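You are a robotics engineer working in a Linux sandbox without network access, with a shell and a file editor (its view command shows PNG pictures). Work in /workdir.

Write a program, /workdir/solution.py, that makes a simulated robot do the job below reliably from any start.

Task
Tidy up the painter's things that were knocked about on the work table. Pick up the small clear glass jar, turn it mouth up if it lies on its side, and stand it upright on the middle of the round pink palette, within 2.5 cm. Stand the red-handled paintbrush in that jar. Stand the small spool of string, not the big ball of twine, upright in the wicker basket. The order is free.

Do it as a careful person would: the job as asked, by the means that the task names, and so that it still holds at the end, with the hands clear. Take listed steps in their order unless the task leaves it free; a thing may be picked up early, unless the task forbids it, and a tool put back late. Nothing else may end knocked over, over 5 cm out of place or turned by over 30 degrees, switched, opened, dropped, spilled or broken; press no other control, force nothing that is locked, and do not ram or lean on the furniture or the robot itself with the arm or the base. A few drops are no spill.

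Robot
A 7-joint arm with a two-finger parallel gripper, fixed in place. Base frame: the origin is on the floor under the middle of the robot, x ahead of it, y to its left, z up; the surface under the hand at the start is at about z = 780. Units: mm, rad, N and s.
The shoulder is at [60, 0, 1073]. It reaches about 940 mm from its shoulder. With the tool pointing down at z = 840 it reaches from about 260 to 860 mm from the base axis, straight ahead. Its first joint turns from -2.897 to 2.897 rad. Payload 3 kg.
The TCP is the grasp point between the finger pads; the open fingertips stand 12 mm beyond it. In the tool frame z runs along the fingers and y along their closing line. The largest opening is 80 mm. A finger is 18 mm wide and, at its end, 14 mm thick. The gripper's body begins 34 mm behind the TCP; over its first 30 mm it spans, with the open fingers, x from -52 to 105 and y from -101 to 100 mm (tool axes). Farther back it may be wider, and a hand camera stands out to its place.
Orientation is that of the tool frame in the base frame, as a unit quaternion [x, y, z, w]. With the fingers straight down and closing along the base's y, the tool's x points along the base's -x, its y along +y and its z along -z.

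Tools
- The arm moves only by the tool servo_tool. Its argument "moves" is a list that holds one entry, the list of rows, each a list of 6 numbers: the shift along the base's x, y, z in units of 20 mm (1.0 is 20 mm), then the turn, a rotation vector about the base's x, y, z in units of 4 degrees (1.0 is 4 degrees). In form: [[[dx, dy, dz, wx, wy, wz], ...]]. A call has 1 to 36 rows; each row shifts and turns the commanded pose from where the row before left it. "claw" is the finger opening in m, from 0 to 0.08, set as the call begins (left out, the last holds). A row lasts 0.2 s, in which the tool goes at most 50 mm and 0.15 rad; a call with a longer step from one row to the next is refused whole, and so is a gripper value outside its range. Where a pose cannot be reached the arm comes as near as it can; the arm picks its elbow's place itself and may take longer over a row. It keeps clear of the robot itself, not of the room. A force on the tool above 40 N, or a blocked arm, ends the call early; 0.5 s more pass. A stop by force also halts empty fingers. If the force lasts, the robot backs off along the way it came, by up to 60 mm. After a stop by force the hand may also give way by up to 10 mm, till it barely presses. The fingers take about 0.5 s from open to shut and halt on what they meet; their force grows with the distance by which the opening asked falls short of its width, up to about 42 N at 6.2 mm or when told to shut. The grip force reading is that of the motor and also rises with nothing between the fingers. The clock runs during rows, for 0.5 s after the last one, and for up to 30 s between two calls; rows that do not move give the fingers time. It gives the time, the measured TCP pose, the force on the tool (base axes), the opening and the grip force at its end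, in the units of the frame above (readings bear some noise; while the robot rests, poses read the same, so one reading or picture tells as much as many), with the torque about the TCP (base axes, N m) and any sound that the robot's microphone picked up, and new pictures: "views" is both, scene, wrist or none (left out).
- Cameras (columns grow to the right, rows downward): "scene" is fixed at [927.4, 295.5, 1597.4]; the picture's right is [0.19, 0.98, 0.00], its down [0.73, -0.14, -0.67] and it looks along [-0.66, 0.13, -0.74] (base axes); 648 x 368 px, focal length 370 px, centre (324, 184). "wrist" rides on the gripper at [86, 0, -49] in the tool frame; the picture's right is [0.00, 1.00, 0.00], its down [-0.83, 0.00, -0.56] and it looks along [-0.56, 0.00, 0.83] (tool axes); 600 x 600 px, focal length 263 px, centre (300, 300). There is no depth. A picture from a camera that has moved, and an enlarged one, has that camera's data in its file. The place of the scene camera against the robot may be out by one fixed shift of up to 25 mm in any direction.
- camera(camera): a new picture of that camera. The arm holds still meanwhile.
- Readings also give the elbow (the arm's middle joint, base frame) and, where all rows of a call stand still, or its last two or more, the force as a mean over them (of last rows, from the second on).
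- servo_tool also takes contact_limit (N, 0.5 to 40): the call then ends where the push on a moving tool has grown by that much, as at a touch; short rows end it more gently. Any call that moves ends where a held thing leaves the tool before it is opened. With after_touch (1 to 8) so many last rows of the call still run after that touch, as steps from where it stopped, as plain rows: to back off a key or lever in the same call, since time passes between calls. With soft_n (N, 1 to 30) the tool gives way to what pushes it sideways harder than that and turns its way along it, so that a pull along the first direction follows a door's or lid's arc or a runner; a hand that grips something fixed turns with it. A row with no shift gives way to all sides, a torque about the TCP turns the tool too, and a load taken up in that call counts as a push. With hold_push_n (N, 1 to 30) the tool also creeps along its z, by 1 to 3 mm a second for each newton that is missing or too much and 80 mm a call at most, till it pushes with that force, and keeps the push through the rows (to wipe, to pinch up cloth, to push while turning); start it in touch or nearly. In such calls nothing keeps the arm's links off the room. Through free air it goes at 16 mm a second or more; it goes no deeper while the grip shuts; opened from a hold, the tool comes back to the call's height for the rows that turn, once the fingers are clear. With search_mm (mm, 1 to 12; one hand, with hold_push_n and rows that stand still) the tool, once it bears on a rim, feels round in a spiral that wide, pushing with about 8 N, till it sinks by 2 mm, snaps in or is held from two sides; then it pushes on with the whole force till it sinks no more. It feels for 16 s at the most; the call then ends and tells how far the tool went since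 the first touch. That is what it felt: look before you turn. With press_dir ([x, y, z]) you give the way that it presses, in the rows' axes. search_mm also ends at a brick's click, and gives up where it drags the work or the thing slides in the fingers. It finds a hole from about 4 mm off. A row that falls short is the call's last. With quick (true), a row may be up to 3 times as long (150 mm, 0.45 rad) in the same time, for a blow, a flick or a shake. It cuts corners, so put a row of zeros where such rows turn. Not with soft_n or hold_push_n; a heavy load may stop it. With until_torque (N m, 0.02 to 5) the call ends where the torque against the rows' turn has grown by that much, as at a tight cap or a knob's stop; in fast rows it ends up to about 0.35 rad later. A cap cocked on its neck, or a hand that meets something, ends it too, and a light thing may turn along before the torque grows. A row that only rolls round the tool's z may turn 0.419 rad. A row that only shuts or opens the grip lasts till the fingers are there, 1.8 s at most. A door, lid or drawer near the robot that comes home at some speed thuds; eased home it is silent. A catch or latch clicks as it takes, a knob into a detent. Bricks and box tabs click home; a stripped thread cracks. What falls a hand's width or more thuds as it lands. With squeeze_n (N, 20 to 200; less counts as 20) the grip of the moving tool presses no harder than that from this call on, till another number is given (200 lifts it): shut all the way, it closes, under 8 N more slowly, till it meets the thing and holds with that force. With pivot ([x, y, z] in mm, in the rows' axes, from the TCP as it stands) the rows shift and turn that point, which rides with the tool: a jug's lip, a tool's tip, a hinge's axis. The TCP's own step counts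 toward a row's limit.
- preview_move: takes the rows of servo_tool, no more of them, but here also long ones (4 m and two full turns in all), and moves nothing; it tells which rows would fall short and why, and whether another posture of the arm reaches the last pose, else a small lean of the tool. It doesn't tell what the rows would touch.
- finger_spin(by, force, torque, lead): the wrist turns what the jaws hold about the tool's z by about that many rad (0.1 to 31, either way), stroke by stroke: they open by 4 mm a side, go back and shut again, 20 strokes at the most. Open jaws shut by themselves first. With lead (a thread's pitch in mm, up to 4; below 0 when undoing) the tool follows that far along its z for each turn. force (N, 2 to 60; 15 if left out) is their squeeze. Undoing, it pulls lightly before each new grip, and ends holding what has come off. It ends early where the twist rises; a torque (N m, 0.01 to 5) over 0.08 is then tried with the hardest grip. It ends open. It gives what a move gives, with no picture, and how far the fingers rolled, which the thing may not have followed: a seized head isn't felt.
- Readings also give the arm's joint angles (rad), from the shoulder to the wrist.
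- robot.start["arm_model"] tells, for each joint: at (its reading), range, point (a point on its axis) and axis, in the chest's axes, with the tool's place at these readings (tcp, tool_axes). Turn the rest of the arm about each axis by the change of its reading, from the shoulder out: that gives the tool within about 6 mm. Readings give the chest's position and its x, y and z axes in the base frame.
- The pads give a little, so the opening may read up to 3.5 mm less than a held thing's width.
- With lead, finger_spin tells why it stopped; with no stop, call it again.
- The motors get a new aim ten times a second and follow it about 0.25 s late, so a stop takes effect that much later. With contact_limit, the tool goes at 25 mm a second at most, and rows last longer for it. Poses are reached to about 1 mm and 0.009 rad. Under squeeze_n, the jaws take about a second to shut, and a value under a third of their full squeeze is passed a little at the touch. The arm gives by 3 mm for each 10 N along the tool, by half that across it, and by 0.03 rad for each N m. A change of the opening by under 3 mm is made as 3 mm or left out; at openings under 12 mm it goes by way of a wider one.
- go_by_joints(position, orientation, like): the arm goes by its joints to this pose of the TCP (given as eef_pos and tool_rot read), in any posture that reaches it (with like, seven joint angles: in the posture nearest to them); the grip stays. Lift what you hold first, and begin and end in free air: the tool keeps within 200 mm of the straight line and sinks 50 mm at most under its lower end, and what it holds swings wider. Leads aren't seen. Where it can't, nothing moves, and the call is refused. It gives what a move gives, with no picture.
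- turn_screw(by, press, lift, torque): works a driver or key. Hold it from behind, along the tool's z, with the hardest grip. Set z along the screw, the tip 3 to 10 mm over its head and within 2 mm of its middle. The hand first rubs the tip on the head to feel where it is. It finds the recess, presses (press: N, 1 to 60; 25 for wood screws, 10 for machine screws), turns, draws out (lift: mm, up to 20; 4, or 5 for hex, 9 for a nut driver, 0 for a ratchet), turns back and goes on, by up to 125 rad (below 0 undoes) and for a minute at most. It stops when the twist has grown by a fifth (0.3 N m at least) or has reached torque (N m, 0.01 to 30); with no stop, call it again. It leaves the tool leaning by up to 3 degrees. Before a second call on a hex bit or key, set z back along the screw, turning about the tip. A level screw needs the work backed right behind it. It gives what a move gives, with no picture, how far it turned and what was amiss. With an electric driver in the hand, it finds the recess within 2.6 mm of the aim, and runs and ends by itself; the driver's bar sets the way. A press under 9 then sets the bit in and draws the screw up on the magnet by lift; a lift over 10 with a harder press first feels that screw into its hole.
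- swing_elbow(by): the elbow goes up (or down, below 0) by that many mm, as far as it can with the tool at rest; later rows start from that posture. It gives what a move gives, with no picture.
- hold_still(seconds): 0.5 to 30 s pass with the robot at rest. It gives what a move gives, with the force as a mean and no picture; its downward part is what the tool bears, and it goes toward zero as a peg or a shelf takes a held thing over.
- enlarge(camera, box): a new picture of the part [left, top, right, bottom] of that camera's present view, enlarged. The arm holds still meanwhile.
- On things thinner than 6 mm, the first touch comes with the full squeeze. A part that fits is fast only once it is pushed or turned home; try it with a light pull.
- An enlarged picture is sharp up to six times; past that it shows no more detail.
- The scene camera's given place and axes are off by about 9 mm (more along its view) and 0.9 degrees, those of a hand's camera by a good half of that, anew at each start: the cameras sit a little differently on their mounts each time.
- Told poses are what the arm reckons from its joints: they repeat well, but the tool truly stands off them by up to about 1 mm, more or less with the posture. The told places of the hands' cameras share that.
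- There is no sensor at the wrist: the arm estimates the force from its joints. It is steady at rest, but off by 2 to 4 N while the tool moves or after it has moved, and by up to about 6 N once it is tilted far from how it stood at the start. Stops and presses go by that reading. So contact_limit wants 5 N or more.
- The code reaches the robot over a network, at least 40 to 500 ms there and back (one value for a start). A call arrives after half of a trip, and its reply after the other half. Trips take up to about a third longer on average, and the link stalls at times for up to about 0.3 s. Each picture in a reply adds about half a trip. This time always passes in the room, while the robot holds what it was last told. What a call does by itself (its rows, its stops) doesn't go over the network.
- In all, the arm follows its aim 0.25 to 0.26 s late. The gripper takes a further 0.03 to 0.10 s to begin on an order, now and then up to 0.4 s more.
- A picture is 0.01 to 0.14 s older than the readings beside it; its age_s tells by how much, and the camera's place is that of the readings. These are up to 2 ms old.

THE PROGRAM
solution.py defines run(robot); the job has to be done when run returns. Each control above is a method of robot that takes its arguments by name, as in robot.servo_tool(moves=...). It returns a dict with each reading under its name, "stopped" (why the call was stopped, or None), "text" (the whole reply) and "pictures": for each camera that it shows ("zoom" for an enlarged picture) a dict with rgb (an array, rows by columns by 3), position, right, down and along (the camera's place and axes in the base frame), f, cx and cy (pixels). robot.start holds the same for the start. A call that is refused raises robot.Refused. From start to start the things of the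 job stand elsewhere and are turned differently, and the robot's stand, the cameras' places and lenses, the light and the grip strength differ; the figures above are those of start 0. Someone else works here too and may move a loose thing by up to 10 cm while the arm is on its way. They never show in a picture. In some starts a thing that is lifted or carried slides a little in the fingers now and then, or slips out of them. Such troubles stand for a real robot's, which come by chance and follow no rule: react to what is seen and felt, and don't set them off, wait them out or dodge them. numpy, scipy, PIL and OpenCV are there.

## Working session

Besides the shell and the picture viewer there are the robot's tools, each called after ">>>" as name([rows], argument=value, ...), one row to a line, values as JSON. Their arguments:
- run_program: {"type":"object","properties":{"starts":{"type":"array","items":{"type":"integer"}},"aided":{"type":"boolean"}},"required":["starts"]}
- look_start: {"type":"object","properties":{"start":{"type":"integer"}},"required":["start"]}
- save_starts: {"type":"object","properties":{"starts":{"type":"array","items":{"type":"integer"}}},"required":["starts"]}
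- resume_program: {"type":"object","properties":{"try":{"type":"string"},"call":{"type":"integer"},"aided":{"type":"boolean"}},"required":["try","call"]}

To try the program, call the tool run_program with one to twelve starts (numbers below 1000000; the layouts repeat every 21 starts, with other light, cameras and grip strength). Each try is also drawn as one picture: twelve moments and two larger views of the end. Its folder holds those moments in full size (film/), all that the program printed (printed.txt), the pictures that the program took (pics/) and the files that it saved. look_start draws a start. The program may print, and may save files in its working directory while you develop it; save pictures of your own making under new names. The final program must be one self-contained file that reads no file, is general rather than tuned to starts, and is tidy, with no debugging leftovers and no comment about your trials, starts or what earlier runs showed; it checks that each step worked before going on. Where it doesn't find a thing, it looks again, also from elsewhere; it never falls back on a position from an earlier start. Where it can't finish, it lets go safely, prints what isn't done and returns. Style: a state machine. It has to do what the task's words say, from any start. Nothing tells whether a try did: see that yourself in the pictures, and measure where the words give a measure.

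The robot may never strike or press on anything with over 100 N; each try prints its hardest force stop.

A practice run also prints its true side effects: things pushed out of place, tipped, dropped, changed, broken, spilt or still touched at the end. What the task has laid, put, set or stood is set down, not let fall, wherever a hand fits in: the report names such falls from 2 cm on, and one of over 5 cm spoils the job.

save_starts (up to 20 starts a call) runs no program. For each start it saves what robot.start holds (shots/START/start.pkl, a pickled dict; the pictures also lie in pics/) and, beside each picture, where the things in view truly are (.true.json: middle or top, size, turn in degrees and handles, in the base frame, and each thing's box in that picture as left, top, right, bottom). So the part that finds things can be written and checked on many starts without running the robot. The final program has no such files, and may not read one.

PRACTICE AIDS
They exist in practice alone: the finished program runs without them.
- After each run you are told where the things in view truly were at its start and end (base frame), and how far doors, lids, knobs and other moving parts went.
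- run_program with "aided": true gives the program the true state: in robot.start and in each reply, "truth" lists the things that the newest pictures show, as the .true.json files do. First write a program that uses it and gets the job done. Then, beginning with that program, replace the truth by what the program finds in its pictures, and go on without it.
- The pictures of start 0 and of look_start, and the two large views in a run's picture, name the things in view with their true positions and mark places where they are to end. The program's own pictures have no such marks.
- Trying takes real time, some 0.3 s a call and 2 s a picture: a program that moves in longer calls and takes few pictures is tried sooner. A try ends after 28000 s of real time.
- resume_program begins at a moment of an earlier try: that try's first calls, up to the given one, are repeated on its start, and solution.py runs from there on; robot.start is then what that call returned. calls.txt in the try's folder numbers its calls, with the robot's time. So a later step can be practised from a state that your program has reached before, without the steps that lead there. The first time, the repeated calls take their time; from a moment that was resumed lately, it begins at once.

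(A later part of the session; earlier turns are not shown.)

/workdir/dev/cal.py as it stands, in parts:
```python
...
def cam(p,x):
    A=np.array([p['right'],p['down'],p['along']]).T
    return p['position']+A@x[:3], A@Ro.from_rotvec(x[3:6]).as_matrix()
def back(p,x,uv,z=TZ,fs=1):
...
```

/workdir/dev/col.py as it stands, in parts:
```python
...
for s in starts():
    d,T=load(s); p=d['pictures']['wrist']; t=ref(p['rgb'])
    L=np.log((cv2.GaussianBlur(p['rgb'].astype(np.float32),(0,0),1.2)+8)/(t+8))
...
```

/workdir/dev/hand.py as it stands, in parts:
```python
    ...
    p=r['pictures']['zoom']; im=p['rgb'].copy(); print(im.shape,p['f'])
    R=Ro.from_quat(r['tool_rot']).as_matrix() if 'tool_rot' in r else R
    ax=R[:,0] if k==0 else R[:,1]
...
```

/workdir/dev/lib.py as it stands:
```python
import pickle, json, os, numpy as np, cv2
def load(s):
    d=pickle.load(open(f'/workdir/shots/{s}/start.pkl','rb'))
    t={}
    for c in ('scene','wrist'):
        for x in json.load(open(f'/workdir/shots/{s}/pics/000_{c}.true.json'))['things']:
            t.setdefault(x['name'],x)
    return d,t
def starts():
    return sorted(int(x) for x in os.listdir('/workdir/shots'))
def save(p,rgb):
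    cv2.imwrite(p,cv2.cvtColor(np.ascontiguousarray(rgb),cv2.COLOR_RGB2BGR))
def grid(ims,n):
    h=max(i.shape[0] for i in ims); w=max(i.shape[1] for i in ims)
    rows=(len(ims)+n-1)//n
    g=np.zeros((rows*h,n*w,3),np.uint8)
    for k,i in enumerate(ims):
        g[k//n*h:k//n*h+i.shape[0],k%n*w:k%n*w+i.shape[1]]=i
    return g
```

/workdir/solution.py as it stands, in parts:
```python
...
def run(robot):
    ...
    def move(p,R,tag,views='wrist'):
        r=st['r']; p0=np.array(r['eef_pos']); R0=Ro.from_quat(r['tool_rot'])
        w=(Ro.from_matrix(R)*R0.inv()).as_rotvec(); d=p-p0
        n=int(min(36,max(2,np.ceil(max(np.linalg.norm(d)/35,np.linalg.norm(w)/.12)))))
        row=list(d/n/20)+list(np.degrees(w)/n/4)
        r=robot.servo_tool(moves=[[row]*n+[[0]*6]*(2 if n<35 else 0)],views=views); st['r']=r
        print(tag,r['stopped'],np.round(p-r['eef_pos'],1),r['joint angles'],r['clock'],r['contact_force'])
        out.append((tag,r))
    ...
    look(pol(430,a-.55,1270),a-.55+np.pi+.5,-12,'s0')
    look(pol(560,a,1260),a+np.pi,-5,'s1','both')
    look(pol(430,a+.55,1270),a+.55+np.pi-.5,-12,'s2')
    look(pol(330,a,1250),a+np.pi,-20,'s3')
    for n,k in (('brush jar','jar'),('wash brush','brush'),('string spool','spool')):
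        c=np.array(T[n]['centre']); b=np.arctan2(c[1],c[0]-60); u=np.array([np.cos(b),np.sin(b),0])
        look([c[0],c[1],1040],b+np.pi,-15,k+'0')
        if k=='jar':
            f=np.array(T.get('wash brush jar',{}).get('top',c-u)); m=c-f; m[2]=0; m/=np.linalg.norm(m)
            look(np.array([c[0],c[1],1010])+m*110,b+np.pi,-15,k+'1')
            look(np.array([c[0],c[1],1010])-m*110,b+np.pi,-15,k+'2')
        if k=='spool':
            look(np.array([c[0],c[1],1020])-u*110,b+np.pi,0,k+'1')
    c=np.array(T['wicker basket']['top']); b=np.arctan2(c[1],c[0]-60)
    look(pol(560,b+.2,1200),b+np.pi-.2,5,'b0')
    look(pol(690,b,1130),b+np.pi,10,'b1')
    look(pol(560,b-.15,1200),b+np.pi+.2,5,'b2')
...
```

```bash
cd /workdir; mkdir -p src; cat > src/a_head.py <<'E'
"""Tidy the painter's things: spool into the basket, jar onto the palette, brush into the jar.

The hand camera is calibrated on the grain of the table. Things are found by fitting their
outlines to its pictures, and whatever else stands about is carved out of the same pictures.
A state machine moves one thing at a time, and looks before each grasp and each release.

Units are mm and rad. A pose is (x, y, z, heading, lean): the closing line of the fingers stays
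level, the camera's side of the hand points along the heading, and the hand leans toward it.
"""
import itertools
from collections import Counter, namedtuple
from enum import Enum, auto
from functools import cached_property

import cv2
import numpy as np
from scipy import ndimage
from scipy.optimize import least_squares
from scipy.spatial.transform import Rotation

TABLE = 780.0
UP = np.array([0.0, 0.0, 1.0])
CAMERA = np.array([86.0, 0.0, -49.0])
FULL_OPENING = 80.0

# Every thing is a body of revolution about a rod that runs from its foot to its top.
# rims: (station, radius, rounding) of both ends; flank: (station, radius) of both ends.
Shape = namedtuple("Shape", "name colour length radius floor rims flank")
Rod = namedtuple("Rod", "foot axis")

JAR = Shape("jar", "glass", 85, 32, 4, ((2, 28, 2), (81, 30.5, 3.5)), ((4, 30), (72, 30)))
SPOOL = Shape("spool", "tan", 76, 23, 0, ((5, 18, 5), (70, 17, 6)), ((6, 23), (68, 23)))
BRUSH = Shape("brush", "red", 200, 6.5, 0, ((0, 6.5, 0), (145, 6.5, 0)), ((3, 6.5), (142, 6.5)))
PALETTE = Shape("palette", "pink", 12, 50, 3, ((0, 49, 0), (12, 50, 0)), ((0, 49), (12, 50)))
BASKET = Shape("basket", "dark", 101, 132, 6, ((4, 98, 4), (92, 121, 9)), ((6, 102), (88, 126)))
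SHAPES = (PALETTE, BASKET, BRUSH, JAR, SPOOL)
LOOSE = (SPOOL, JAR, BRUSH)
HOME_OF = {SPOOL: BASKET, JAR: PALETTE, BRUSH: JAR}
FERRULE, BRISTLES, HEAD_RADIUS = (148, 166), (173, 196), 13.0


# ---------------------------------------------------------------------------------- geometry

def unit(v):
    return v / np.maximum(np.linalg.norm(v, axis=-1, keepdims=True), 1e-9)


def level(azimuth):
    return np.array([np.cos(azimuth), np.sin(azimuth), 0.0])


def bearing(v):
    return np.arctan2(v[..., 1], v[..., 0])


def wrap(angle):
    return (angle + np.pi) % (2 * np.pi) - np.pi


def ramp(value, zero, one):
    return np.clip((value - zero) / (one - zero), 0, 1)


def tool_axes(pose):
    """The tool's axes as columns, for one pose or an array of them."""
    ch, sh, cl, sl = (f(pose[..., k]) for k in (3, 4) for f in (np.cos, np.sin))
    return np.stack([np.stack([cl * ch, cl * sh, -sl], -1), np.stack([sh, -ch, 0 * sh], -1),
                     np.stack([-sl * ch, -sl * sh, -cl], -1)], -1)


def to_world(pose, points):
    return pose[..., None, :3] + points @ np.swapaxes(tool_axes(pose), -1, -2)


def shifted(pose, by):
    return pose + np.append(by, (0.0, 0.0))


def backed(pose, distance):
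    """The pose drawn back along the fingers."""
    out = pose.copy()
    out[..., :3] -= distance * tool_axes(pose)[..., 2]
    return out


def station(rod, distance):
    return rod.foot + np.multiply.outer(distance, rod.axis)


def middle(shape, rod):
    return station(rod, shape.length / 2)


def is_upright(rod):
    return rod.axis[2] > 0.95


def rod_in_tool(pose, rod):
    axes = tool_axes(pose)
    return Rod((rod.foot - pose[:3]) @ axes, rod.axis @ axes)


def rod_in_world(pose, hold):
    axes = tool_axes(pose)
    return Rod(pose[:3] + axes @ hold.foot, axes @ hold.axis)


def box_points(*spans, step=14.0):
    """Points on the faces of a box that is given by its three spans."""
    ticks = [np.linspace(a, b, int(np.ceil(abs(b - a) / step)) + 1) for a, b in spans]
    points = np.array(list(itertools.product(*ticks)))
    return points[np.any([np.isin(points[:, k], spans[k]) for k in range(3)], axis=0)]


def finger_parts(opening):
    """Corners of the convex parts of both fingers, in tool axes."""
    tip = box_points((-9, 9), (0, 14), (-9, 12), step=30)
    shank = np.vstack([box_points((-9, 9), (4, 14), (-10, -9), step=30),
                       box_points((-11, 11), (10, 28), (-34, -24), step=30)])
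    return [(part + (0, opening / 2, 0)) * (1, side, 1) for part in (tip, shank) for side in (1, -1)]


def hand_points():
    """Points on the palm, its two attachments and the last link of the arm, in tool axes."""
    around = np.linspace(0, 2 * np.pi, 12, endpoint=False)
    link = [(45 * np.cos(a), 45 * np.sin(a), z) for a in around for z in (-105, -135, -165)]
    return np.vstack([box_points((-20, 20), (-100, 100), (-35, -34), step=20)[::2],
                      box_points((-20, 20), (-100, 100), (-34, -34), step=20),
                      box_points((-28, 28), (-101, 101), (-90, -90), step=50),
                      box_points((-52, -30), (-17, 17), (-78, -38), step=22),
                      box_points((78, 105), (-14, 14), (-70, -38), step=30),
                      box_points((-25, 25), (-95, -60), (-140, -105), step=50), link])


HAND = hand_points()

E
cat > src/b_eyes.py <<'E'

# ------------------------------------------------------------------------------------ vision

def table_colour(rgb):
    """The median colour of the yellow table top, or None where too little of it shows."""
    r, g, b = rgb[:380:2, ::2].reshape(-1, 3).T.astype(float) + 8
    yellow = (b < 0.66 * g) & (g > 0.6 * r) & (g < 1.08 * r) & (g > 100)
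    if yellow.mean() < 0.1:
        return None
    unclipped = yellow & (r < 260)
    redness = np.median((r / g)[unclipped if unclipped.sum() > 300 else yellow])
    return np.median(g[yellow]) * np.array([redness, 1.0, np.median((b / g)[yellow])])


def colour_maps(rgb, table):
    """How much each pixel looks like each material, judged against the table's own colour."""
    logs = np.log((cv2.GaussianBlur(rgb.astype(np.float32), (0, 0), 0.8) + 8) / np.float32(table))
    light, blue = logs[..., 1], logs[..., 2] - logs[..., 1]
    warm = logs[..., 0] - light + 0.3 * blue
    soft_blue, soft_warm = (cv2.GaussianBlur(m, (0, 0), 1.2) for m in (blue, warm))
    pink = ramp(blue, 0.6, 0.95) * ramp(warm, 0.3, 0.6)
    red = ramp(warm, 0.25, 0.65) * ramp(blue, 1.0, 0.8)
    grey = ramp(blue - 1.2 * np.maximum(warm, 0), 0.2, 0.5) * ramp(blue, 1.3, 1.05)
    tan = (ramp(blue, 0.1, 0.25) * ramp(blue, 0.7, 0.55) * ramp(soft_warm, 0.02, 0.07)
           * ramp(warm, 0.42, 0.3) * ramp(light, -1.2, -0.85) * ramp(light, 0.2, 0.1))
    dark = cv2.morphologyEx(ramp(light, -0.5, -0.9), cv2.MORPH_CLOSE, disc(4))
    wood = (soft_blue < 0.15) & (light > -0.55) & (np.abs(soft_warm) < 0.17)
    flat = wood | (pink > 0.5) | ((blue > 1.15) & (warm < 0.1))
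    flat = cv2.morphologyEx(flat.astype(np.float32), cv2.MORPH_OPEN, disc(2))
    return {"pink": pink, "red": red, "grey": grey, "glass": grey * ramp(light, -0.9, -0.6),
            "tan": tan, "dark": dark, "wood": wood.astype(np.float32),
            "flat": cv2.morphologyEx(flat, cv2.MORPH_CLOSE, disc(2))}


def disc(radius):
    return cv2.getStructuringElement(cv2.MORPH_ELLIPSE, (2 * radius + 1, 2 * radius + 1))


def outline(shape, rod, eye):
    """Points on the outline of a thing as seen from the eye, with their outward directions."""
    height = (eye - rod.foot) @ rod.axis
    across = eye - rod.foot - height * rod.axis + 1e-6
    toward = unit(across)
    frame = np.array([toward, np.cross(rod.axis, toward)])
    (s0, r0), (s1, r1) = shape.flank
    grazing = (r0 + (r1 - r0) * (height - s0) / (s1 - s0)) / np.linalg.norm(across)
    spacing = max(3.0, shape.radius / 10)
    points, tangents, outward = [], [], []
    for (s, radius, rounding), end in zip(shape.rims, (-1, 1)):
        angles = np.linspace(0, 2 * np.pi, int(2 * np.pi * radius / spacing), endpoint=False)
        angles = angles[(np.cos(angles) > grazing) != (end * (height - s) > 0)]
        radial = np.c_[np.cos(angles), np.sin(angles)] @ frame
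        points.append(station(rod, s) + radius * radial)
        tangents.append(np.c_[-np.sin(angles), np.cos(angles)] @ frame)
        outward.append(np.c_[radial + end * rod.axis, np.full(len(angles), rounding)])
    if abs(grazing) < 1:
        share = np.linspace(0, 1, max(2, int((s1 - s0) / spacing)))
        for side in (-1, 1):
            radial = np.array([grazing, side * np.sqrt(1 - grazing ** 2)]) @ frame
            a, b = station(rod, s0) + r0 * radial, station(rod, s1) + r1 * radial
            points.append(a + np.outer(share, b - a))
            tangents.append(np.tile(b - a, (len(share), 1)))
            outward.append(np.tile(np.append(radial, 0), (len(share), 1)))
    points, outward = np.vstack(points), np.vstack(outward)
    normals = unit(np.cross(np.vstack(tangents), points - eye))
    normals *= np.where(np.sum(normals * outward[:, :3], 1) < 0, -1, 1)[:, None]
    return points + outward[:, 3:] * normals, normals


class Camera:
    """Where the hand camera is at some moment, and what the hand leaves it to see."""

    def __init__(self, told_place, told_axes, lens, mount, tcp, tool, opening):
        self.told_place, self.told_axes, self.lens = told_place, told_axes, lens
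        self.tcp, self.tool, self.opening = tcp, tool, opening
        self.remount(mount)

    def remount(self, mount):
        self.eye = self.told_place + self.told_axes @ mount[:3]
        self.axes = self.told_axes @ Rotation.from_rotvec(mount[3:]).as_matrix()

    def project(self, points):
        local = (points - self.eye) @ self.axes
        return self.lens.centre + self.lens.f * local[..., :2] / np.maximum(local[..., 2:], 1.0)

    def on_plane(self, pixels, z=TABLE):
        rays = np.c_[(pixels - self.lens.centre) / self.lens.f, np.ones(len(pixels))] @ self.axes.T
        return self.eye + rays * ((z - self.eye[2]) / np.minimum(rays[:, 2:], -1e-3))

    def cover(self, points, margin=0):
        """The mask of the pixels that a convex body covers."""
        mask = np.zeros(self.lens.size, np.uint8)
        if np.all((points - self.eye) @ self.axes[:, 2] > 1):
            corners = np.clip(self.project(points), -3000, 3000).astype(np.int32)
            cv2.fillConvexPoly(mask, cv2.convexHull(corners), 1)
        return (cv2.dilate(mask, disc(margin)) if margin else mask) > 0

    def cover_of(self, shape, rod, margin=0):
        mask = self.cover(outline(shape, rod, self.eye)[0], margin)
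        if shape is BRUSH:
            ends = station(rod, np.array([FERRULE[0], shape.length]))
            head = ends[:, None] + HEAD_RADIUS * np.vstack([np.eye(3), -np.eye(3)])
            mask |= self.cover(head.reshape(-1, 3), margin)
        return mask

    @cached_property
    def clear(self):
        """1 where the hand does not hide the room."""
        hidden = np.any([self.cover(self.tcp + part @ self.tool.T, 7)
                         for part in finger_parts(self.opening)], axis=0)
        palm_edge = self.project(self.tcp + self.tool @ (20.0, 0.0, -34.0))
        hidden[int(palm_edge[1]) - 16:] = True
        return (~hidden).astype(np.float32)

    def hide(self, shape, rod):
        self.clear[self.cover_of(shape, rod, 5)] = 0

    @staticmethod
    def sample(image, pixels):
        where = np.moveaxis(pixels[..., ::-1] - 0.5, -1, 0)
        return ndimage.map_coordinates(image, where, order=1, mode="constant")

    def sees(self, pixels):
        return self.sample(self.clear, pixels) > 0.99


Lens = namedtuple("Lens", "f centre size")


class View(Camera):
    """A picture of the hand camera."""

    def __init__(self, reply, mount, table):
        picture = reply["pictures"]["wrist"]
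        self.rgb = picture["rgb"]
        super().__init__(np.array(picture["position"]),
                         np.array([picture[k] for k in ("right", "down", "along")]).T,
                         Lens(picture["f"], np.array([picture["cx"], picture["cy"]]),
                              self.rgb.shape[:2]),
                         mount, np.array(reply["eef_pos"]),
                         Rotation.from_quat(reply["tool_rot"]).as_matrix(), reply["width"])
        own = table_colour(self.rgb)
        self.table = table if own is None else own
        self.maps = colour_maps(self.rgb, self.table)

    @cached_property
    def grain(self):
        """Places and descriptors of the marks on the table top."""
        near_wood = cv2.morphologyEx(self.maps["wood"], cv2.MORPH_CLOSE, disc(5)).astype(np.uint8)
        marks, descriptors = cv2.SIFT_create(1200, contrastThreshold=0.012).detectAndCompute(
            cv2.cvtColor(self.rgb, cv2.COLOR_RGB2GRAY), near_wood)
        return np.array([m.pt for m in marks]).reshape(-1, 2) + 0.25, descriptors


class Mount:
    """The error of the hand camera's mount, found from marks that several pictures share."""

    ENOUGH_VIEWS = 11

    def __init__(self):
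        self.error = np.zeros(6)
        self.views, self.pairs = [], []

    def learn(self, view):
        if len(self.views) >= self.ENOUGH_VIEWS or len(view.grain[0]) < 12:
            return
        self.pairs += [pair for other in self.views[-5:] if (pair := self.match(view, other))]
        self.views.append(view)
        if self.pairs:
            self.error = least_squares(self.misfit, self.error, loss="soft_l1", f_scale=0.7,
                                       x_scale=[1, 1, 1, 0.002, 0.002, 0.002]).x
            for known in self.views:
                known.remount(self.error)

    @staticmethod
    def match(one, other):
        (a, a_looks), (b, b_looks) = one.grain, other.grain
        near = np.linalg.norm(one.on_plane(a)[:, None] - other.on_plane(b), axis=2) < 45
        found = cv2.BFMatcher().knnMatch(a_looks, b_looks, 2, mask=near.astype(np.uint8))
        good = [m[0] for m in found if len(m) == 2 and m[0].distance < 0.75 * m[1].distance]
        if len(good) < 12:
            return None
        a, b = a[[m.queryIdx for m in good]], b[[m.trainIdx for m in good]]
        plane, agree = cv2.findHomography(a, b, cv2.RANSAC, 1.5)
        if plane is None or agree.sum() < 12:
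            return None
        return one, other, a[agree.ravel() > 0], b[agree.ravel() > 0]

    def misfit(self, error):
        for view in self.views:
            view.remount(error)
        return np.concatenate([error / (10, 10, 10, 0.02, 0.02, 0.02)]
                              + [(one.on_plane(a) - other.on_plane(b))[:, :2].ravel()
                                 for one, other, a, b in self.pairs])


# A posture turns a few numbers into a rod: where they start, and how far each may stray.
Posture = namedtuple("Posture", "build start spread")
Fit = namedtuple("Fit", "rod score seen")


def standing(shape, point, z=TABLE, inverted=False):
    def build(p):
        foot = np.array([p[0], p[1], z])
        return Rod(foot + shape.length * UP, -UP) if inverted else Rod(foot, UP)
    return Posture(build, point[:2], (50, 50))


def lying(shape, point, azimuth, slope=0.0, z=TABLE):
    def build(p):
        axis = np.cos(p[3]) * level(p[2]) + np.sin(p[3]) * UP
        height = z + (shape.flank[0][1] * np.cos(p[3]) + shape.length / 2 * abs(np.sin(p[3])))
        return Rod(np.array([p[0], p[1], height]) - axis * shape.length / 2, axis)
    return Posture(build, (point[0], point[1], azimuth, slope), (50, 50, 1.0, 0.1))


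def leaning(foot, axis):
    """A rod with its foot at a known height, free to lean any way."""
    return Posture(lambda p: Rod(np.array([p[0], p[1], foot[2]]), unit(np.array([p[2], p[3], 1]))),
                   (*foot[:2], *axis[:2] / axis[2]), (10, 10, 0.5, 0.5))


def gripped(view, hold, turn=0.0):
    """A held rod that may have slid along itself, or turned about the closing line."""
    reach = hold.foot @ hold.axis
    pivot = hold.foot - reach * hold.axis

    def build(p):
        axis = Rotation.from_rotvec((0, p[2], 0)).apply(hold.axis)
        foot = pivot + (reach + p[0]) * axis + p[1] * np.cross((0, 1, 0), axis) + (0, p[3], 0)
        return Rod(view.tcp + view.tool @ foot, view.tool @ axis)
    return Posture(build, (0, 0, turn, 0), (15, 3, 0.3, 1))


def edge_offsets(view, shape, rod, reach):
    """For the points of a thing's outline: how far off, in pixels, its colour really ends."""
    points, normals = outline(shape, rod, view.eye)
    pixels = view.project(points)
    out = view.project(points + normals) - pixels
    scale = np.maximum(np.linalg.norm(out, axis=1), 1e-6)
    steps = np.arange(-10, 11) * np.maximum(reach * scale / 8, 0.5)[:, None]
    probes = pixels[:, None] + unit(out)[:, None] * steps[..., None]
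    profile = view.sample(view.maps[shape.colour], probes)
    drop = (profile[:, :-4] + profile[:, 1:-3] - profile[:, 3:-1] - profile[:, 4:]) / 2
    drop = np.maximum(drop, 0) * view.sees(probes[:, :-4]) * view.sees(probes[:, 4:])
    ticks = np.arange(-8, 9)
    peak = np.argmax(drop * np.exp(-(ticks / 9.0) ** 2), axis=1)
    near = drop ** 2 * (np.abs(ticks - ticks[peak][:, None]) <= 2)
    offset = np.sum(near * steps[:, 2:-2], 1) / (near.sum(1) + 1e-9)
    return points, normals * scale[:, None], offset, drop[np.arange(len(peak)), peak], scale


def outline_score(shape, rod, views):
    """The contrast along a thing's outline (1 at best), and how much of the outline shows."""
    contrasts, total = [], 0
    for view in views:
        points, normals = outline(shape, rod, view.eye)
        pixels = view.project(points)
        out = view.project(points + normals) - pixels
        step = unit(out) * np.maximum(0.08 * shape.radius * np.linalg.norm(out, axis=1), 2)[:, None]
        shown = view.sees(pixels - step) & view.sees(pixels + step)
        inside, outside = (view.sample(view.maps[shape.colour], (pixels + k * step)[shown])
                           for k in (-1, 1))
        contrasts.append(inside - outside)
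        total += len(points) / len(views)
    contrasts = np.concatenate(contrasts)
    return contrasts.sum() / max(len(contrasts), 0.3 * total), len(contrasts) / total


def fit(shape, posture, views, reaches=(16, 12, 8, 5, 3, 3)):
    """Move a thing's outline onto the edges of its colour in all the views."""
    start, spread = np.array(posture.start, float), np.array(posture.spread, float)
    values = start.copy()
    for reach in reaches:
        rod = posture.build(values)
        nudged = [posture.build(values + nudge) for nudge in 1e-3 * np.diag(spread)]
        shifts = np.array([n.foot - rod.foot for n in nudged]) * 1e3
        turns = np.cross(rod.axis, [n.axis for n in nudged]) * 1e3
        rows, wanted = [np.eye(len(values))], [(start - values) / spread]
        for view in views:
            points, normals, offset, drop, scale = edge_offsets(view, shape, rod, reach)
            weight = 0.5 * drop / np.hypot(1, offset / np.maximum(0.4 * reach * scale, 0.7))
            motion = normals @ shifts.T + np.cross(points - rod.foot, normals) @ turns.T
            rows.append(weight[:, None] * motion)
            wanted.append(weight * offset)
        values += spread * np.linalg.lstsq(np.vstack(rows), np.concatenate(wanted), rcond=None)[0]
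    rod = posture.build(values)
    return Fit(rod, *outline_score(shape, rod, views))


def mean_colour(views, colour, points):
    """A colour's strength at points in space, over the views that see them."""
    total, count = 0.0, 0.0
    for view in views:
        pixels = view.project(points)
        shown = view.sees(pixels)
        total, count = total + shown * view.sample(view.maps[colour], pixels), count + shown
    return total / np.maximum(count, 1)


def floor_grid(centre, reach, step):
    xs, ys = (np.arange(c - reach, c + reach, step) for c in centre[:2])
    return np.stack(np.meshgrid(xs, ys, [TABLE], indexing="ij"), -1)[:, :, 0]


def table_top(views, grid):
    """The cells of a floor grid that lie on the table."""
    wood = ndimage.binary_opening(mean_colour(views, "wood", grid) > 0.5, iterations=3)
    top = np.zeros(wood.shape, np.uint8)
    if wood.any():
        cv2.fillConvexPoly(top, cv2.convexHull(cv2.findNonZero(wood.astype(np.uint8))), 1)
    return top > 0


def blobs(shape, views, grid, allowed, lies, count):
    """The most likely places and directions for a thing, from its colour seen from above."""
    step = grid[1, 0, 0] - grid[0, 0, 0]
    half = shape.rims[1][0] / 2
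    colour = mean_colour(views, shape.colour, grid + UP * (shape.radius if lies else half))
    border = max(8.0, 0.3 * shape.radius)
    span = int((np.hypot(half, shape.radius) + border) / step) + 1
    x, y = np.mgrid[-span:span + 1, -span:span + 1] * step
    azimuths = np.arange(0, np.pi, min(np.pi / 8, shape.radius / half)) if lies else [0.0]
    responses = []
    for a in azimuths:
        along, across = x * np.cos(a) + y * np.sin(a), y * np.cos(a) - x * np.sin(a)
        out = (np.maximum(np.abs(along) - half, np.abs(across) - shape.radius) if lies
               else np.hypot(x, y) - 0.9 * shape.radius)
        inside, around = out <= 0, (out > step / 2) & (out <= border + step / 2)
        responses.append(cv2.filter2D(colour, -1, inside / inside.sum() - around / around.sum()))
    best = np.max(responses, axis=0) * allowed
    peaks = np.argwhere((best > 0.2) & (best == ndimage.maximum_filter(best, int(40 / step))))
    return [(grid[i, j], azimuths[np.argmax([r[i, j] for r in responses])])
            for i, j in sorted(peaks, key=lambda p: -best[p[0], p[1]])[:count]]


def judged(shape, found, views):
    """Temper the score of an outline by what else the thing has to show."""
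    if shape is BRUSH:
        head = [mean_colour(views, colour, station(found.rod, np.linspace(*span, 6))).mean()
                for colour, span in (("grey", FERRULE), ("tan", BRISTLES))]
        return found._replace(score=found.score * (0.5 + 0.25 * sum(head)))
    return found


def search(shape, views, grid, allowed):
    """All fits of a thing that rests on the table within the allowed cells."""
    postures = []
    if shape is not BRUSH:
        for point, _ in blobs(shape, views, grid, allowed, False, 4):
            postures.append(standing(shape, point))
            if shape is JAR:
                postures.append(standing(shape, point, inverted=True))
    if shape in LOOSE:
        for point, azimuth in blobs(shape, views, grid, allowed, True, 4):
            for a in (azimuth, azimuth + np.pi):
                to_middle = (shape.length - shape.rims[1][0]) / 2 * level(a)
                postures.append(lying(shape, point + to_middle, a))
    return [judged(shape, fit(shape, posture, views), views) for posture in postures]

E
cat > dev/t1.py <<'E'
import sys,time; sys.path.insert(0,'/workdir/dev')
from lib import *
exec(open('/workdir/src/a_head.py').read()+open('/workdir/src/b_eyes.py').read())
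np.set_printoptions(precision=2,suppress=True,linewidth=200)
NAME={'jar':'brush jar','spool':'string spool','brush':'wash brush','palette':'round palette','basket':'wicker basket'}
ims=[]
for s in (4,11,15):
    o=dict(pickle.load(open(f'/workdir/runs/004_start{s}/data.pkl','rb')))
    T={}
    for r in o.values():
        for t in r['truth']: T.setdefault(t['name'],t)
    m=Mount(); V={}; t0=time.time()
    for k,r in o.items():
        V[k]=View(r,m.error,None); m.learn(V[k])
    print(s,m.error[:3],np.degrees(m.error[3:]),time.time()-t0)
    vs=[V[k] for k in ('s0','s1','s2','s3')]
    G=floor_grid(np.array(T['round palette']['centre']),700,4.); top=table_top(vs,G)
    for sh in SHAPES:
        t0=time.time(); F=sorted(search(sh,vs,G,top),key=lambda f:-f.score); t=T[NAME[sh.name]]; c=np.array(t.get('centre',t.get('top')))
        print(' ',sh.name,round(time.time()-t0,1),' | '.join(f"{f.score:.2f} {np.round(middle(sh,f.rod)-c,1)} {f.rod.axis}" for f in F[:3]))
        close={'jar':('jar1','jar2'),'spool':('spool0','spool1'),'brush':('brush0',),'palette':('jar1','s1'),'basket':('b0','b1','b2')}[sh.name]
        g=floor_grid(c,200,4.); cv=[V[k] for k in close]
        F=sorted(search(sh,cv,g,np.ones(g.shape[:2])),key=lambda f:-f.score)
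        print('      close',' | '.join(f"{f.score:.2f} {np.round(middle(sh,f.rod)-c,1)} {f.rod.axis}" for f in F[:2]))
    v=V['jar1' if s!=11 else 's1']; M=v.maps
    im=np.dstack([np.maximum(M['tan'],M['red']),np.maximum(M['glass'],.35*M['flat']),np.maximum(M['pink'],M['dark']*.6)])*255
    im[cv2.Canny((v.clear*255).astype(np.uint8),50,100)>0]=255
    ims.append(im.astype(np.uint8))
save('/workdir/dev/t.png',grid(ims,3))
E
python3 dev/t1.py
```

```text
4 [1.03 0.84 4.08] [0.27 0.17 0.52] 1.8778328895568848
  palette 0.1 0.99 [-0.2 -0.4  0. ] [0. 0. 1.]
      close 1.00 [-0.3  0.   0. ] [0. 0. 1.]
  basket 0.1 0.91 [-2.4  1.5 44.5] [0. 0. 1.] | 0.21 [-135.2  591.4   44.5] [0. 0. 1.] | 0.18 [ 63.  -42.7  44.5] [0. 0. 1.]
      close 0.97 [-2.3  1.8 44.5] [0. 0. 1.] | 0.26 [ 26.  -21.5  44.5] [0. 0. 1.]
  brush 0.4 0.76 [1.8 1.  0.6] [0.9  0.45 0.  ] | 0.50 [-47.5 -23.5   0.6] [-0.9  -0.45  0.  ] | 0.33 [255.9 286.    1.8] [-0.26  0.97  0.01]
      close 0.76 [1.6 0.8 6.6] [0.89 0.44 0.06] | 0.50 [-45.8 -22.8   4.7] [-0.89 -0.44  0.04]
  jar 0.4 0.80 [ 0.6  1.6 -0.6] [-0.01  1.    0.01] | 0.76 [ 0.9  2.  -0.8] [ 0.01 -1.   -0.01] | 0.46 [ 438.1 -250.8   -1. ] [-1.   -0.02  0.  ]
      close 0.65 [0.7 0.5 2.2] [0.01 1.   0.08] | 0.64 [0.7 0.5 2.2] [0.01 1.   0.08]
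  spool 0.3 0.96 [-1.  0.  0.] [0. 0. 1.] | 0.44 [ -6.8  13.8 -13.5] [-0.44  0.89  0.04] | 0.42 [ -5.8  11.7 -13. ] [ 0.46 -0.89  0.05]
      close 0.88 [-0.8 -0.1  0. ] [0. 0. 1.] | 0.23 [ 13.4  -2.3 -11. ] [ 0.99 -0.02  0.11]
11 [ 0.66 -0.71 -5.52] [-0.38 -0.16  0.24] 1.5513827800750732
  palette 0.1 0.94 [-0.7 -0.8  0. ] [0. 0. 1.]
      close 0.69 [-5.8  0.2  0. ] [0. 0. 1.]
  basket 0.1 0.97 [-2.2 -2.4 44.5] [0. 0. 1.] | 0.13 [21.8 47.8 44.5] [0. 0. 1.] | 0.09 [73.  22.2 44.5] [0. 0. 1.]
      close 0.96 [-2.9 -3.1 44.5] [0. 0. 1.] | 0.10 [63.9 50.5 44.5] [0. 0. 1.]
  brush 0.4 0.72 [-3.9 -1.2  0.7] [-1.   -0.08  0.  ] | 0.49 [50.9  3.4  0.7] [1.   0.08 0.  ] | 0.33 [299.8 384.9   3.1] [ 0.57  0.82 -0.03]
      close 0.76 [-4.1 -0.9  4.4] [-1.   -0.08  0.04] | 0.49 [49.9  3.5  5.3] [1.   0.08 0.05]
  jar 0.4 0.56 [398.6 714.3 -11.7] [-0.95  0.32  0.03] | 0.54 [397.7 715.8 -12. ] [ 0.93 -0.36 -0.02] | 0.45 [ 331.6 -422.3  -12.9] [-0.71 -0.7   0.  ]
      close 0.38 [ 1.5 -1.6 -0.5] [0. 0. 1.] | 0.19 [ -64.6 -199.8  -12.8] [0.73 0.69 0.  ]
  spool 0.3 0.93 [-0.  -2.2  0. ] [0. 0. 1.] | 0.51 [-11.6  10.8 -14.7] [-0.7   0.71  0.01] | 0.49 [-13.7 604.1 -14.2] [ 0.99  0.15 -0.02]
      close 0.90 [-0.1 -1.6  0. ] [0. 0. 1.] | 0.30 [ -1.8  12.7 -12.5] [-0.07  0.99  0.07]
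15 [3.17 2.29 1.55] [ 0.04  0.17 -0.44] 1.3064508438110352
  palette 0.1 0.73 [-0.3  0.6  0. ] [0. 0. 1.]
      close 0.74 [-0.4  1.   0. ] [0. 0. 1.]
  basket 0.1 0.95 [-2.8  0.8 44.5] [0. 0. 1.] | 0.11 [-192.2  587.3   44.5] [0. 0. 1.] | 0.06 [91.2 13.3 44.5] [0. 0. 1.]
      close 0.97 [-3.2  0.1 44.5] [0. 0. 1.] | 0.96 [-1.9 -0.9 44.5] [0. 0. 1.]
  brush 0.4 0.74 [-0.1  1.9  0.7] [0.49 0.87 0.  ] | 0.68 [-26.8 -46.2   0.8] [-0.49 -0.87  0.  ] | 0.31 [386.5 336.3   2. ] [-0.26  0.97  0.01]
      close 0.76 [0.  1.8 6.9] [0.48 0.87 0.06] | 0.72 [-25.4 -44.    6.1] [-0.48 -0.87  0.06]
  jar 0.4 0.87 [-0.3  1.9  0.8] [-0.04  0.97  0.25] | 0.82 [-0.   2.8  0.2] [ 0.04 -0.97 -0.24] | 0.47 [708.4 114.3  -8.4] [-0.17  0.98  0.01]
      close 0.78 [-0.2  1.4  2.1] [-0.02  0.96  0.29] | 0.55 [-0.7 10.4 -6.6] [-0.07  1.    0.06]
  spool 0.3 0.52 [509.8 481.2 -14.7] [ 0.91 -0.41 -0.01] | 0.51 [497.6 487.6 -14.6] [-0.89  0.45  0.01] | 0.38 [ -7.8  16.1 -14.9] [-0.46  0.89  0.  ]
      close 0.97 [-0.8  0.6  0. ] [0. 0. 1.] | 0.27 [ 13.6  -1.6 -11.9] [-0.99 -0.07 -0.08]
```

View /workdir/dev/t.png

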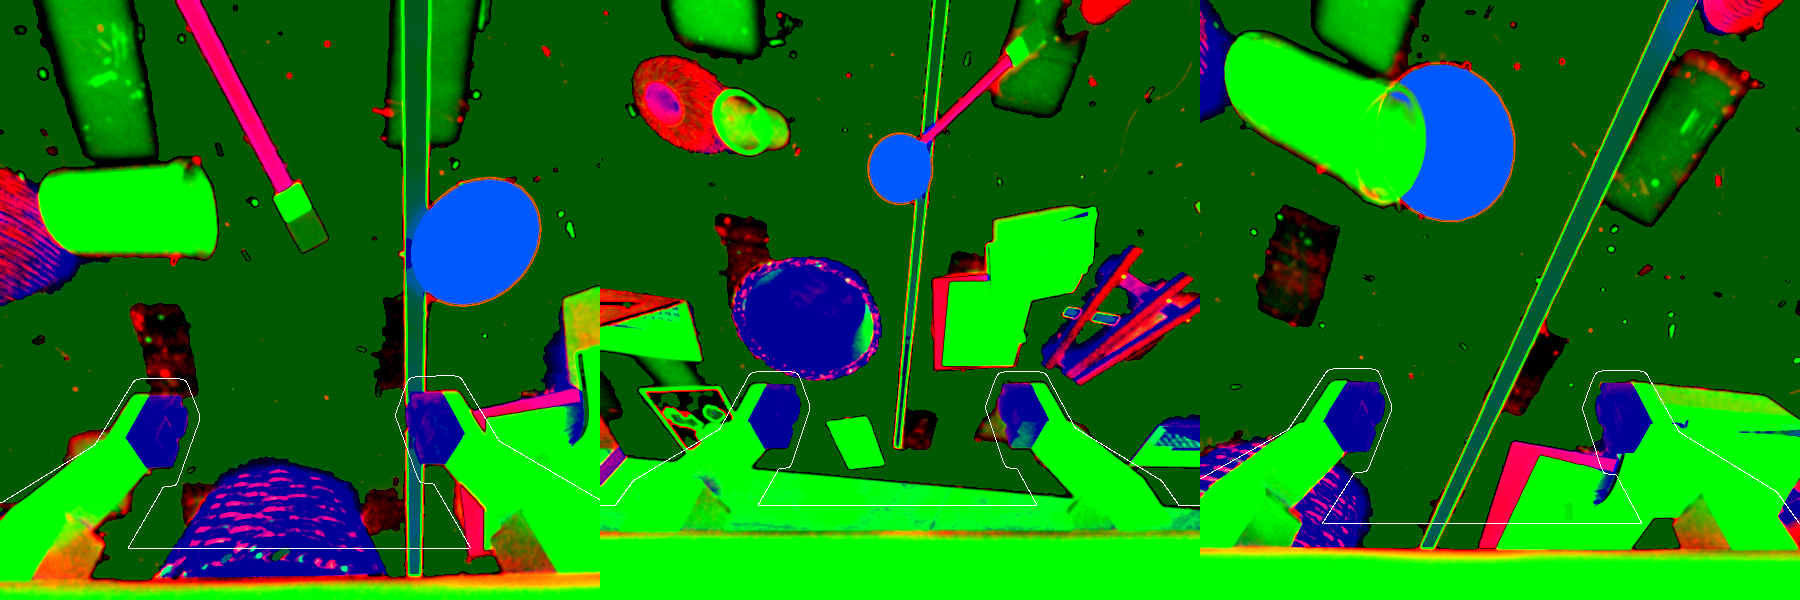

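```bash
cd /workdir; python3 - <<'E'
import re
p='src/b_eyes.py'; s=open(p).read()
s=s.replace('''    grey = ramp(blue - 1.2 * np.maximum(warm, 0), 0.2, 0.5) * ramp(blue, 1.3, 1.05)
''','''    chroma = np.hypot(warm - 0.3 * blue + 0.21, blue - 0.69)
''')
s=s.replace('''    return {"pink": pink, "red": red, "grey": grey, "glass": grey * ramp(light, -0.9, -0.6),
            "tan": tan, "dark": dark, "wood": wood.astype(np.float32),
''','''    return {"pink": pink, "red": red, "tan": tan, "dark": dark, "grey": ramp(chroma, 0.4, 0.15),
            "glass": ramp(chroma, 0.66, 0.2) * ramp(light, -0.95, -0.65),
            "wood": wood.astype(np.float32),
''')
a=s.index('def judged'); 
s=s[:a]+'''def judged(shape, found, views):
    """Temper the score of an outline by what else the thing has to show."""
    def along(colour, span):
        return mean_colour(views, colour, station(found.rod, np.linspace(*span, 6))).mean()

    if shape is BRUSH:
        ferrule = ramp(along("grey", FERRULE) - along("grey", BRISTLES), 0, 0.6)
        return found._replace(score=found.score * (0.55 + 0.45 * ferrule))
    if shape is JAR:
        return found._replace(score=found.score * (1 - 0.6 * along("tan", (20, 65))))
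    return found


def rest_height(point, things):
    """The height of what a thing stands on at this point."""
    for shape in (BASKET, PALETTE):
        if shape in things and level_distance(point, things[shape].foot) < 0.6 * shape.radius:
            return things[shape].foot[2] + shape.floor
    return TABLE


def postures_in_jar(jar):
    for azimuth in np.arange(0, 2 * np.pi, np.pi / 6):
        yield leaning(station(jar, JAR.floor) - 20 * level(azimuth), unit(level(azimuth) + 2 * UP))


def search(shape, views, grid, allowed, things):
    """The best fit of a thing within the allowed cells, given the things that may carry it."""
    postures = []
    if shape is not BRUSH:
        for point, _ in blobs(shape, views, grid, allowed, False, 4):
            z = rest_height(point, things) if shape in LOOSE else TABLE
            postures.append(standing(shape, point, z))
            if shape is JAR:
                postures.append(standing(shape, point, z, inverted=True))
    if shape in LOOSE:
        for point, azimuth in blobs(shape, views, grid, allowed, True, 4):
            for a in (azimuth, azimuth + np.pi):
                to_middle = (shape.length - shape.rims[1][0]) / 2 * level(a)
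                postures.append(lying(shape, point + to_middle, a))
    if shape is BRUSH and JAR in things and is_upright(things[JAR]):
        postures += postures_in_jar(things[JAR])
    fits = [judged(shape, fit(shape, posture, views), views) for posture in postures]
    return max(fits, key=lambda found: found.score, default=Fit(None, 0.0, 0.0))


def refit(shape, rod, views, things):
    """Fit a thing again, starting from where it was last seen."""
    centre = middle(shape, rod)
    if abs(rod.axis[2]) > 0.95 and shape is not BRUSH:
        z = rest_height(centre, things) if shape in LOOSE else TABLE
        posture = standing(shape, centre, z, inverted=rod.axis[2] < 0)
    elif rod.axis[2] > 0.7:
        posture = leaning(*rod)
    else:
        posture = lying(shape, centre, bearing(rod.axis), np.arcsin(rod.axis[2]))
        if len(views) == 1:
            posture = posture._replace(spread=posture.spread[:3] + (0.001,))
    return judged(shape, fit(shape, posture, views), views)

'''
open(p,'w').write(s)
p='src/a_head.py'; s=open(p).read()
s=s.replace('''def wrap(angle):''','''def level_distance(a, b):
    return np.linalg.norm((a - b)[..., :2], axis=-1)


def wrap(angle):''')
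s=s.replace('''    return np.vstack([box_points((-20, 20), (-100, 100), (-35, -34), step=20)[::2],
                      box_points((-20, 20), (-100, 100), (-34, -34), step=20),''','''    return np.vstack([box_points((-20, 20), (-100, 100), (-34, -34), step=20),''')
s=s.replace('''HAND = hand_points()
''','''def surface_points(shape, rod):
    stations = np.linspace(0, shape.length, shape.length // 20 + 2)
    across = unit(np.cross(rod.axis, (0.3, 0.9, 0.1)))
    angles = np.linspace(0, 2 * np.pi, 10, endpoint=False)
    ring = np.c_[np.cos(angles), np.sin(angles)] @ [across, np.cross(rod.axis, across)]
    return (station(rod, stations)[:, None] + shape.radius * ring).reshape(-1, 3)


def distance_to(shape, rod, points):
    """How far points lie outside a thing. Only the basket counts as hollow."""
    along = (points - rod.foot) @ rod.axis
    out = np.sqrt(np.maximum(np.sum((points - rod.foot) ** 2, -1) - along ** 2, 0))
    if shape is BASKET:
        (s0, r0, _), (s1, r1, thickness) = shape.rims
        share = ramp((along - s0) * (s1 - s0) + (out - r0) * (r1 - r0), 0,
                     (s1 - s0) ** 2 + (r1 - r0) ** 2)
        return np.hypot(along - s0 - share * (s1 - s0), out - r0 - share * (r1 - r0)) - thickness
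    beyond, out = np.abs(along - shape.length / 2) - shape.length / 2, out - shape.radius
    return (np.hypot(np.maximum(beyond, 0), np.maximum(out, 0))
            + np.minimum(np.maximum(beyond, out), 0))


HAND = hand_points()
''')
open(p,'w').write(s)
E
cat > src/c_plan.py <<'E'

# ---------------------------------------------------------------------------------- planning

class Room:
    """What stands on the table: the job's things, and whatever else no picture sees past."""

    STEP, REACH, HEIGHT = 8.0, 760.0, 260.0

    def __init__(self, views, centre, things):
        self.things = things
        grid = floor_grid(centre, self.REACH, self.STEP)
        top = table_top(views, grid)
        openings = []
        for view in views:
            covers = [view.cover_of(shape, rod, 5) for shape, rod in things.items()]
            openings.append(np.any(covers + [view.maps["flat"] > 0.5], axis=0) * view.clear)

        def hidden(points):
            return np.all([view.sample(opening, view.project(points)) < 0.5
                           for view, opening in zip(views, openings)], axis=0)

        feet = ndimage.binary_opening(top & hidden(grid + self.STEP * UP), np.ones((2, 2)))
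        from_feet = ndimage.distance_transform_edt(~feet) * self.STEP
        heights = np.arange(self.STEP, self.HEIGHT, self.STEP)
        solid = np.zeros(top.shape + heights.shape, bool)
        for k, height in enumerate(heights):
            cells = from_feet <= 0.4 * min(height, 150)
            solid[cells, k] = hidden(grid[cells] + height * UP)
        solid = ndimage.binary_propagation(solid & (heights == self.STEP), mask=solid)
        self.origin = grid[0, 0] + self.STEP * UP
        self.clutter = (ndimage.distance_transform_edt(~solid) - 0.5) * self.STEP
        self.inland = ndimage.distance_transform_edt(top)[..., None] * self.STEP

    def lookup(self, field, points):
        cells = np.moveaxis((points - self.origin) / self.STEP, -1, 0)
        return ndimage.map_coordinates(field, cells, order=1, mode="nearest")

    def gap(self, points, ignore=(), table=True):
        """The least distance from each set of points to anything in the room."""
        height = points[..., 2] - TABLE
        gaps = [self.lookup(self.clutter, points) + np.maximum(height - self.HEIGHT, 0)]
        gaps += [distance_to(shape, rod, points) for shape, rod in self.things.items()
                 if shape not in ignore]
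        return np.min(gaps + [height] * table, axis=(0, -1))


class Arm:
    """A model of the arm that follows tool paths, to rank them before any is tried."""

    LENGTH, STRAIGHT_ELBOW = 400.0, 0.5

    def __init__(self, start):
        model = start["arm_model"]
        self.at, self.axes = np.array(model["at"]), np.array(model["axis"])
        self.points = np.array(model["point"]) + start["chest position"]
        self.low, self.high = np.array(model["range"]).T
        self.low[3] = max(self.low[3], self.STRAIGHT_ELBOW)
        self.tcp = np.array(start["eef_pos"])
        self.tool = Rotation.from_quat(start["tool_rot"]).as_matrix()
        self.shoulder = self.points[1]

    def chain(self, joints):
        turn, shift = np.tile(np.eye(3), (len(joints), 1, 1)), np.zeros((len(joints), 3))
        axes, points = [], []
        for axis, point, angle in zip(self.axes, self.points, (joints - self.at).T):
            axes.append(turn @ axis)
            points.append(turn @ point + shift)
            turn = turn @ Rotation.from_rotvec(np.outer(angle, unit(axis))).as_matrix()
            shift = points[-1] - turn @ point
        return np.stack(axes, 1), np.stack(points, 1), turn @ self.tcp + shift, turn @ self.tool

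    def follow(self, joints, paths):
        """Joint angles, joint places and the tool's miss (mm) at each pose of each path."""
        joints = np.tile(joints, (len(paths), 1))
        record = []
        for poses in np.swapaxes(paths, 0, 1):
            wanted = tool_axes(poses)
            for attempt in range(4):
                axes, points, tcp, tool = self.chain(joints)
                error = np.c_[(poses[:, :3] - tcp) / self.LENGTH,
                              np.cross(tool, wanted, axis=1).sum(2) / 2]
                if attempt == 3:
                    break
                jacobian = np.concatenate(
                    [np.cross(axes, tcp[:, None] - points) / self.LENGTH, axes], 2)
                transposed = np.swapaxes(jacobian, 1, 2)
                pull = 0.15 * (ramp(joints - self.low, 0.5, 0) - ramp(self.high - joints, 0.5, 0))
                rest = error[..., None] - transposed @ pull[..., None]
                step = jacobian @ np.linalg.solve(transposed @ jacobian + 2e-4 * np.eye(6), rest)
                joints = np.clip(joints + np.clip(pull + step[..., 0], -0.3, 0.3),
                                 self.low, self.high)
            record.append((joints, points, self.LENGTH * np.linalg.norm(error, axis=1)))
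        return [np.stack(column, 1) for column in zip(*record)]

    def strain(self, joints, paths, room, judged_from=0):
        """A cost for nearness to the joints' ends and to the room; infinite if out of reach."""
        angles, places, miss = (part[:, judged_from:] for part in self.follow(joints, paths))
        slack = np.minimum(angles - self.low, self.high - angles).min(1)
        elbow, wrist = places[:, :, 3], places[:, :, 4]
        links = np.stack([wrist, places[:, :, 6], (2 * wrist + elbow) / 3, elbow], 2)
        gap = room.gap(links).min(1) - 62
        cost = np.sum(6 * ramp(slack, 0.45, 0) ** 2, 1) + 4 * ramp(gap, 40, 0) ** 2
        return np.where((miss.max(1) < 4) & (slack.min(1) > 0.03) & (gap > 0), cost, np.inf)

    def arc(self, start, goal, count):
        """Poses from start to goal, going round the shoulder. Takes arrays of poses too."""
        def polar(pose):
            rel = pose[..., :3] - self.shoulder
            return np.concatenate([np.stack([level_distance(rel, 0), bearing(rel)], -1),
                                   pose[..., 2:]], -1)[..., None, :]

        share = np.linspace(0, 1, count)[:, None]
        path = polar(start) * (1 - share) + polar(goal) * share
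        path[..., :2] = self.shoulder[:2] + path[..., :1] * np.stack(
            [np.cos(path[..., 1]), np.sin(path[..., 1])], -1)
        return path

    def headings(self, point, only=None):
        """The headings that the last joint may allow at a point; else those equal to only."""
        inward = bearing(point - self.shoulder) + np.pi
        turns = (np.arange(-self.high[6], -self.low[6], 0.26) if only is None
                 else wrap(only - inward) + 2 * np.pi * np.arange(-1, 2))
        return inward + turns[(turns > -self.high[6] - 0.6) & (turns < -self.low[6] + 0.6)]


Load = namedtuple("Load", "shape hold")
Plan = namedtuple("Plan", "cost grasp load setting home")

OPENING = {JAR: FULL_OPENING, SPOOL: 72.0, BRUSH: 40.0}
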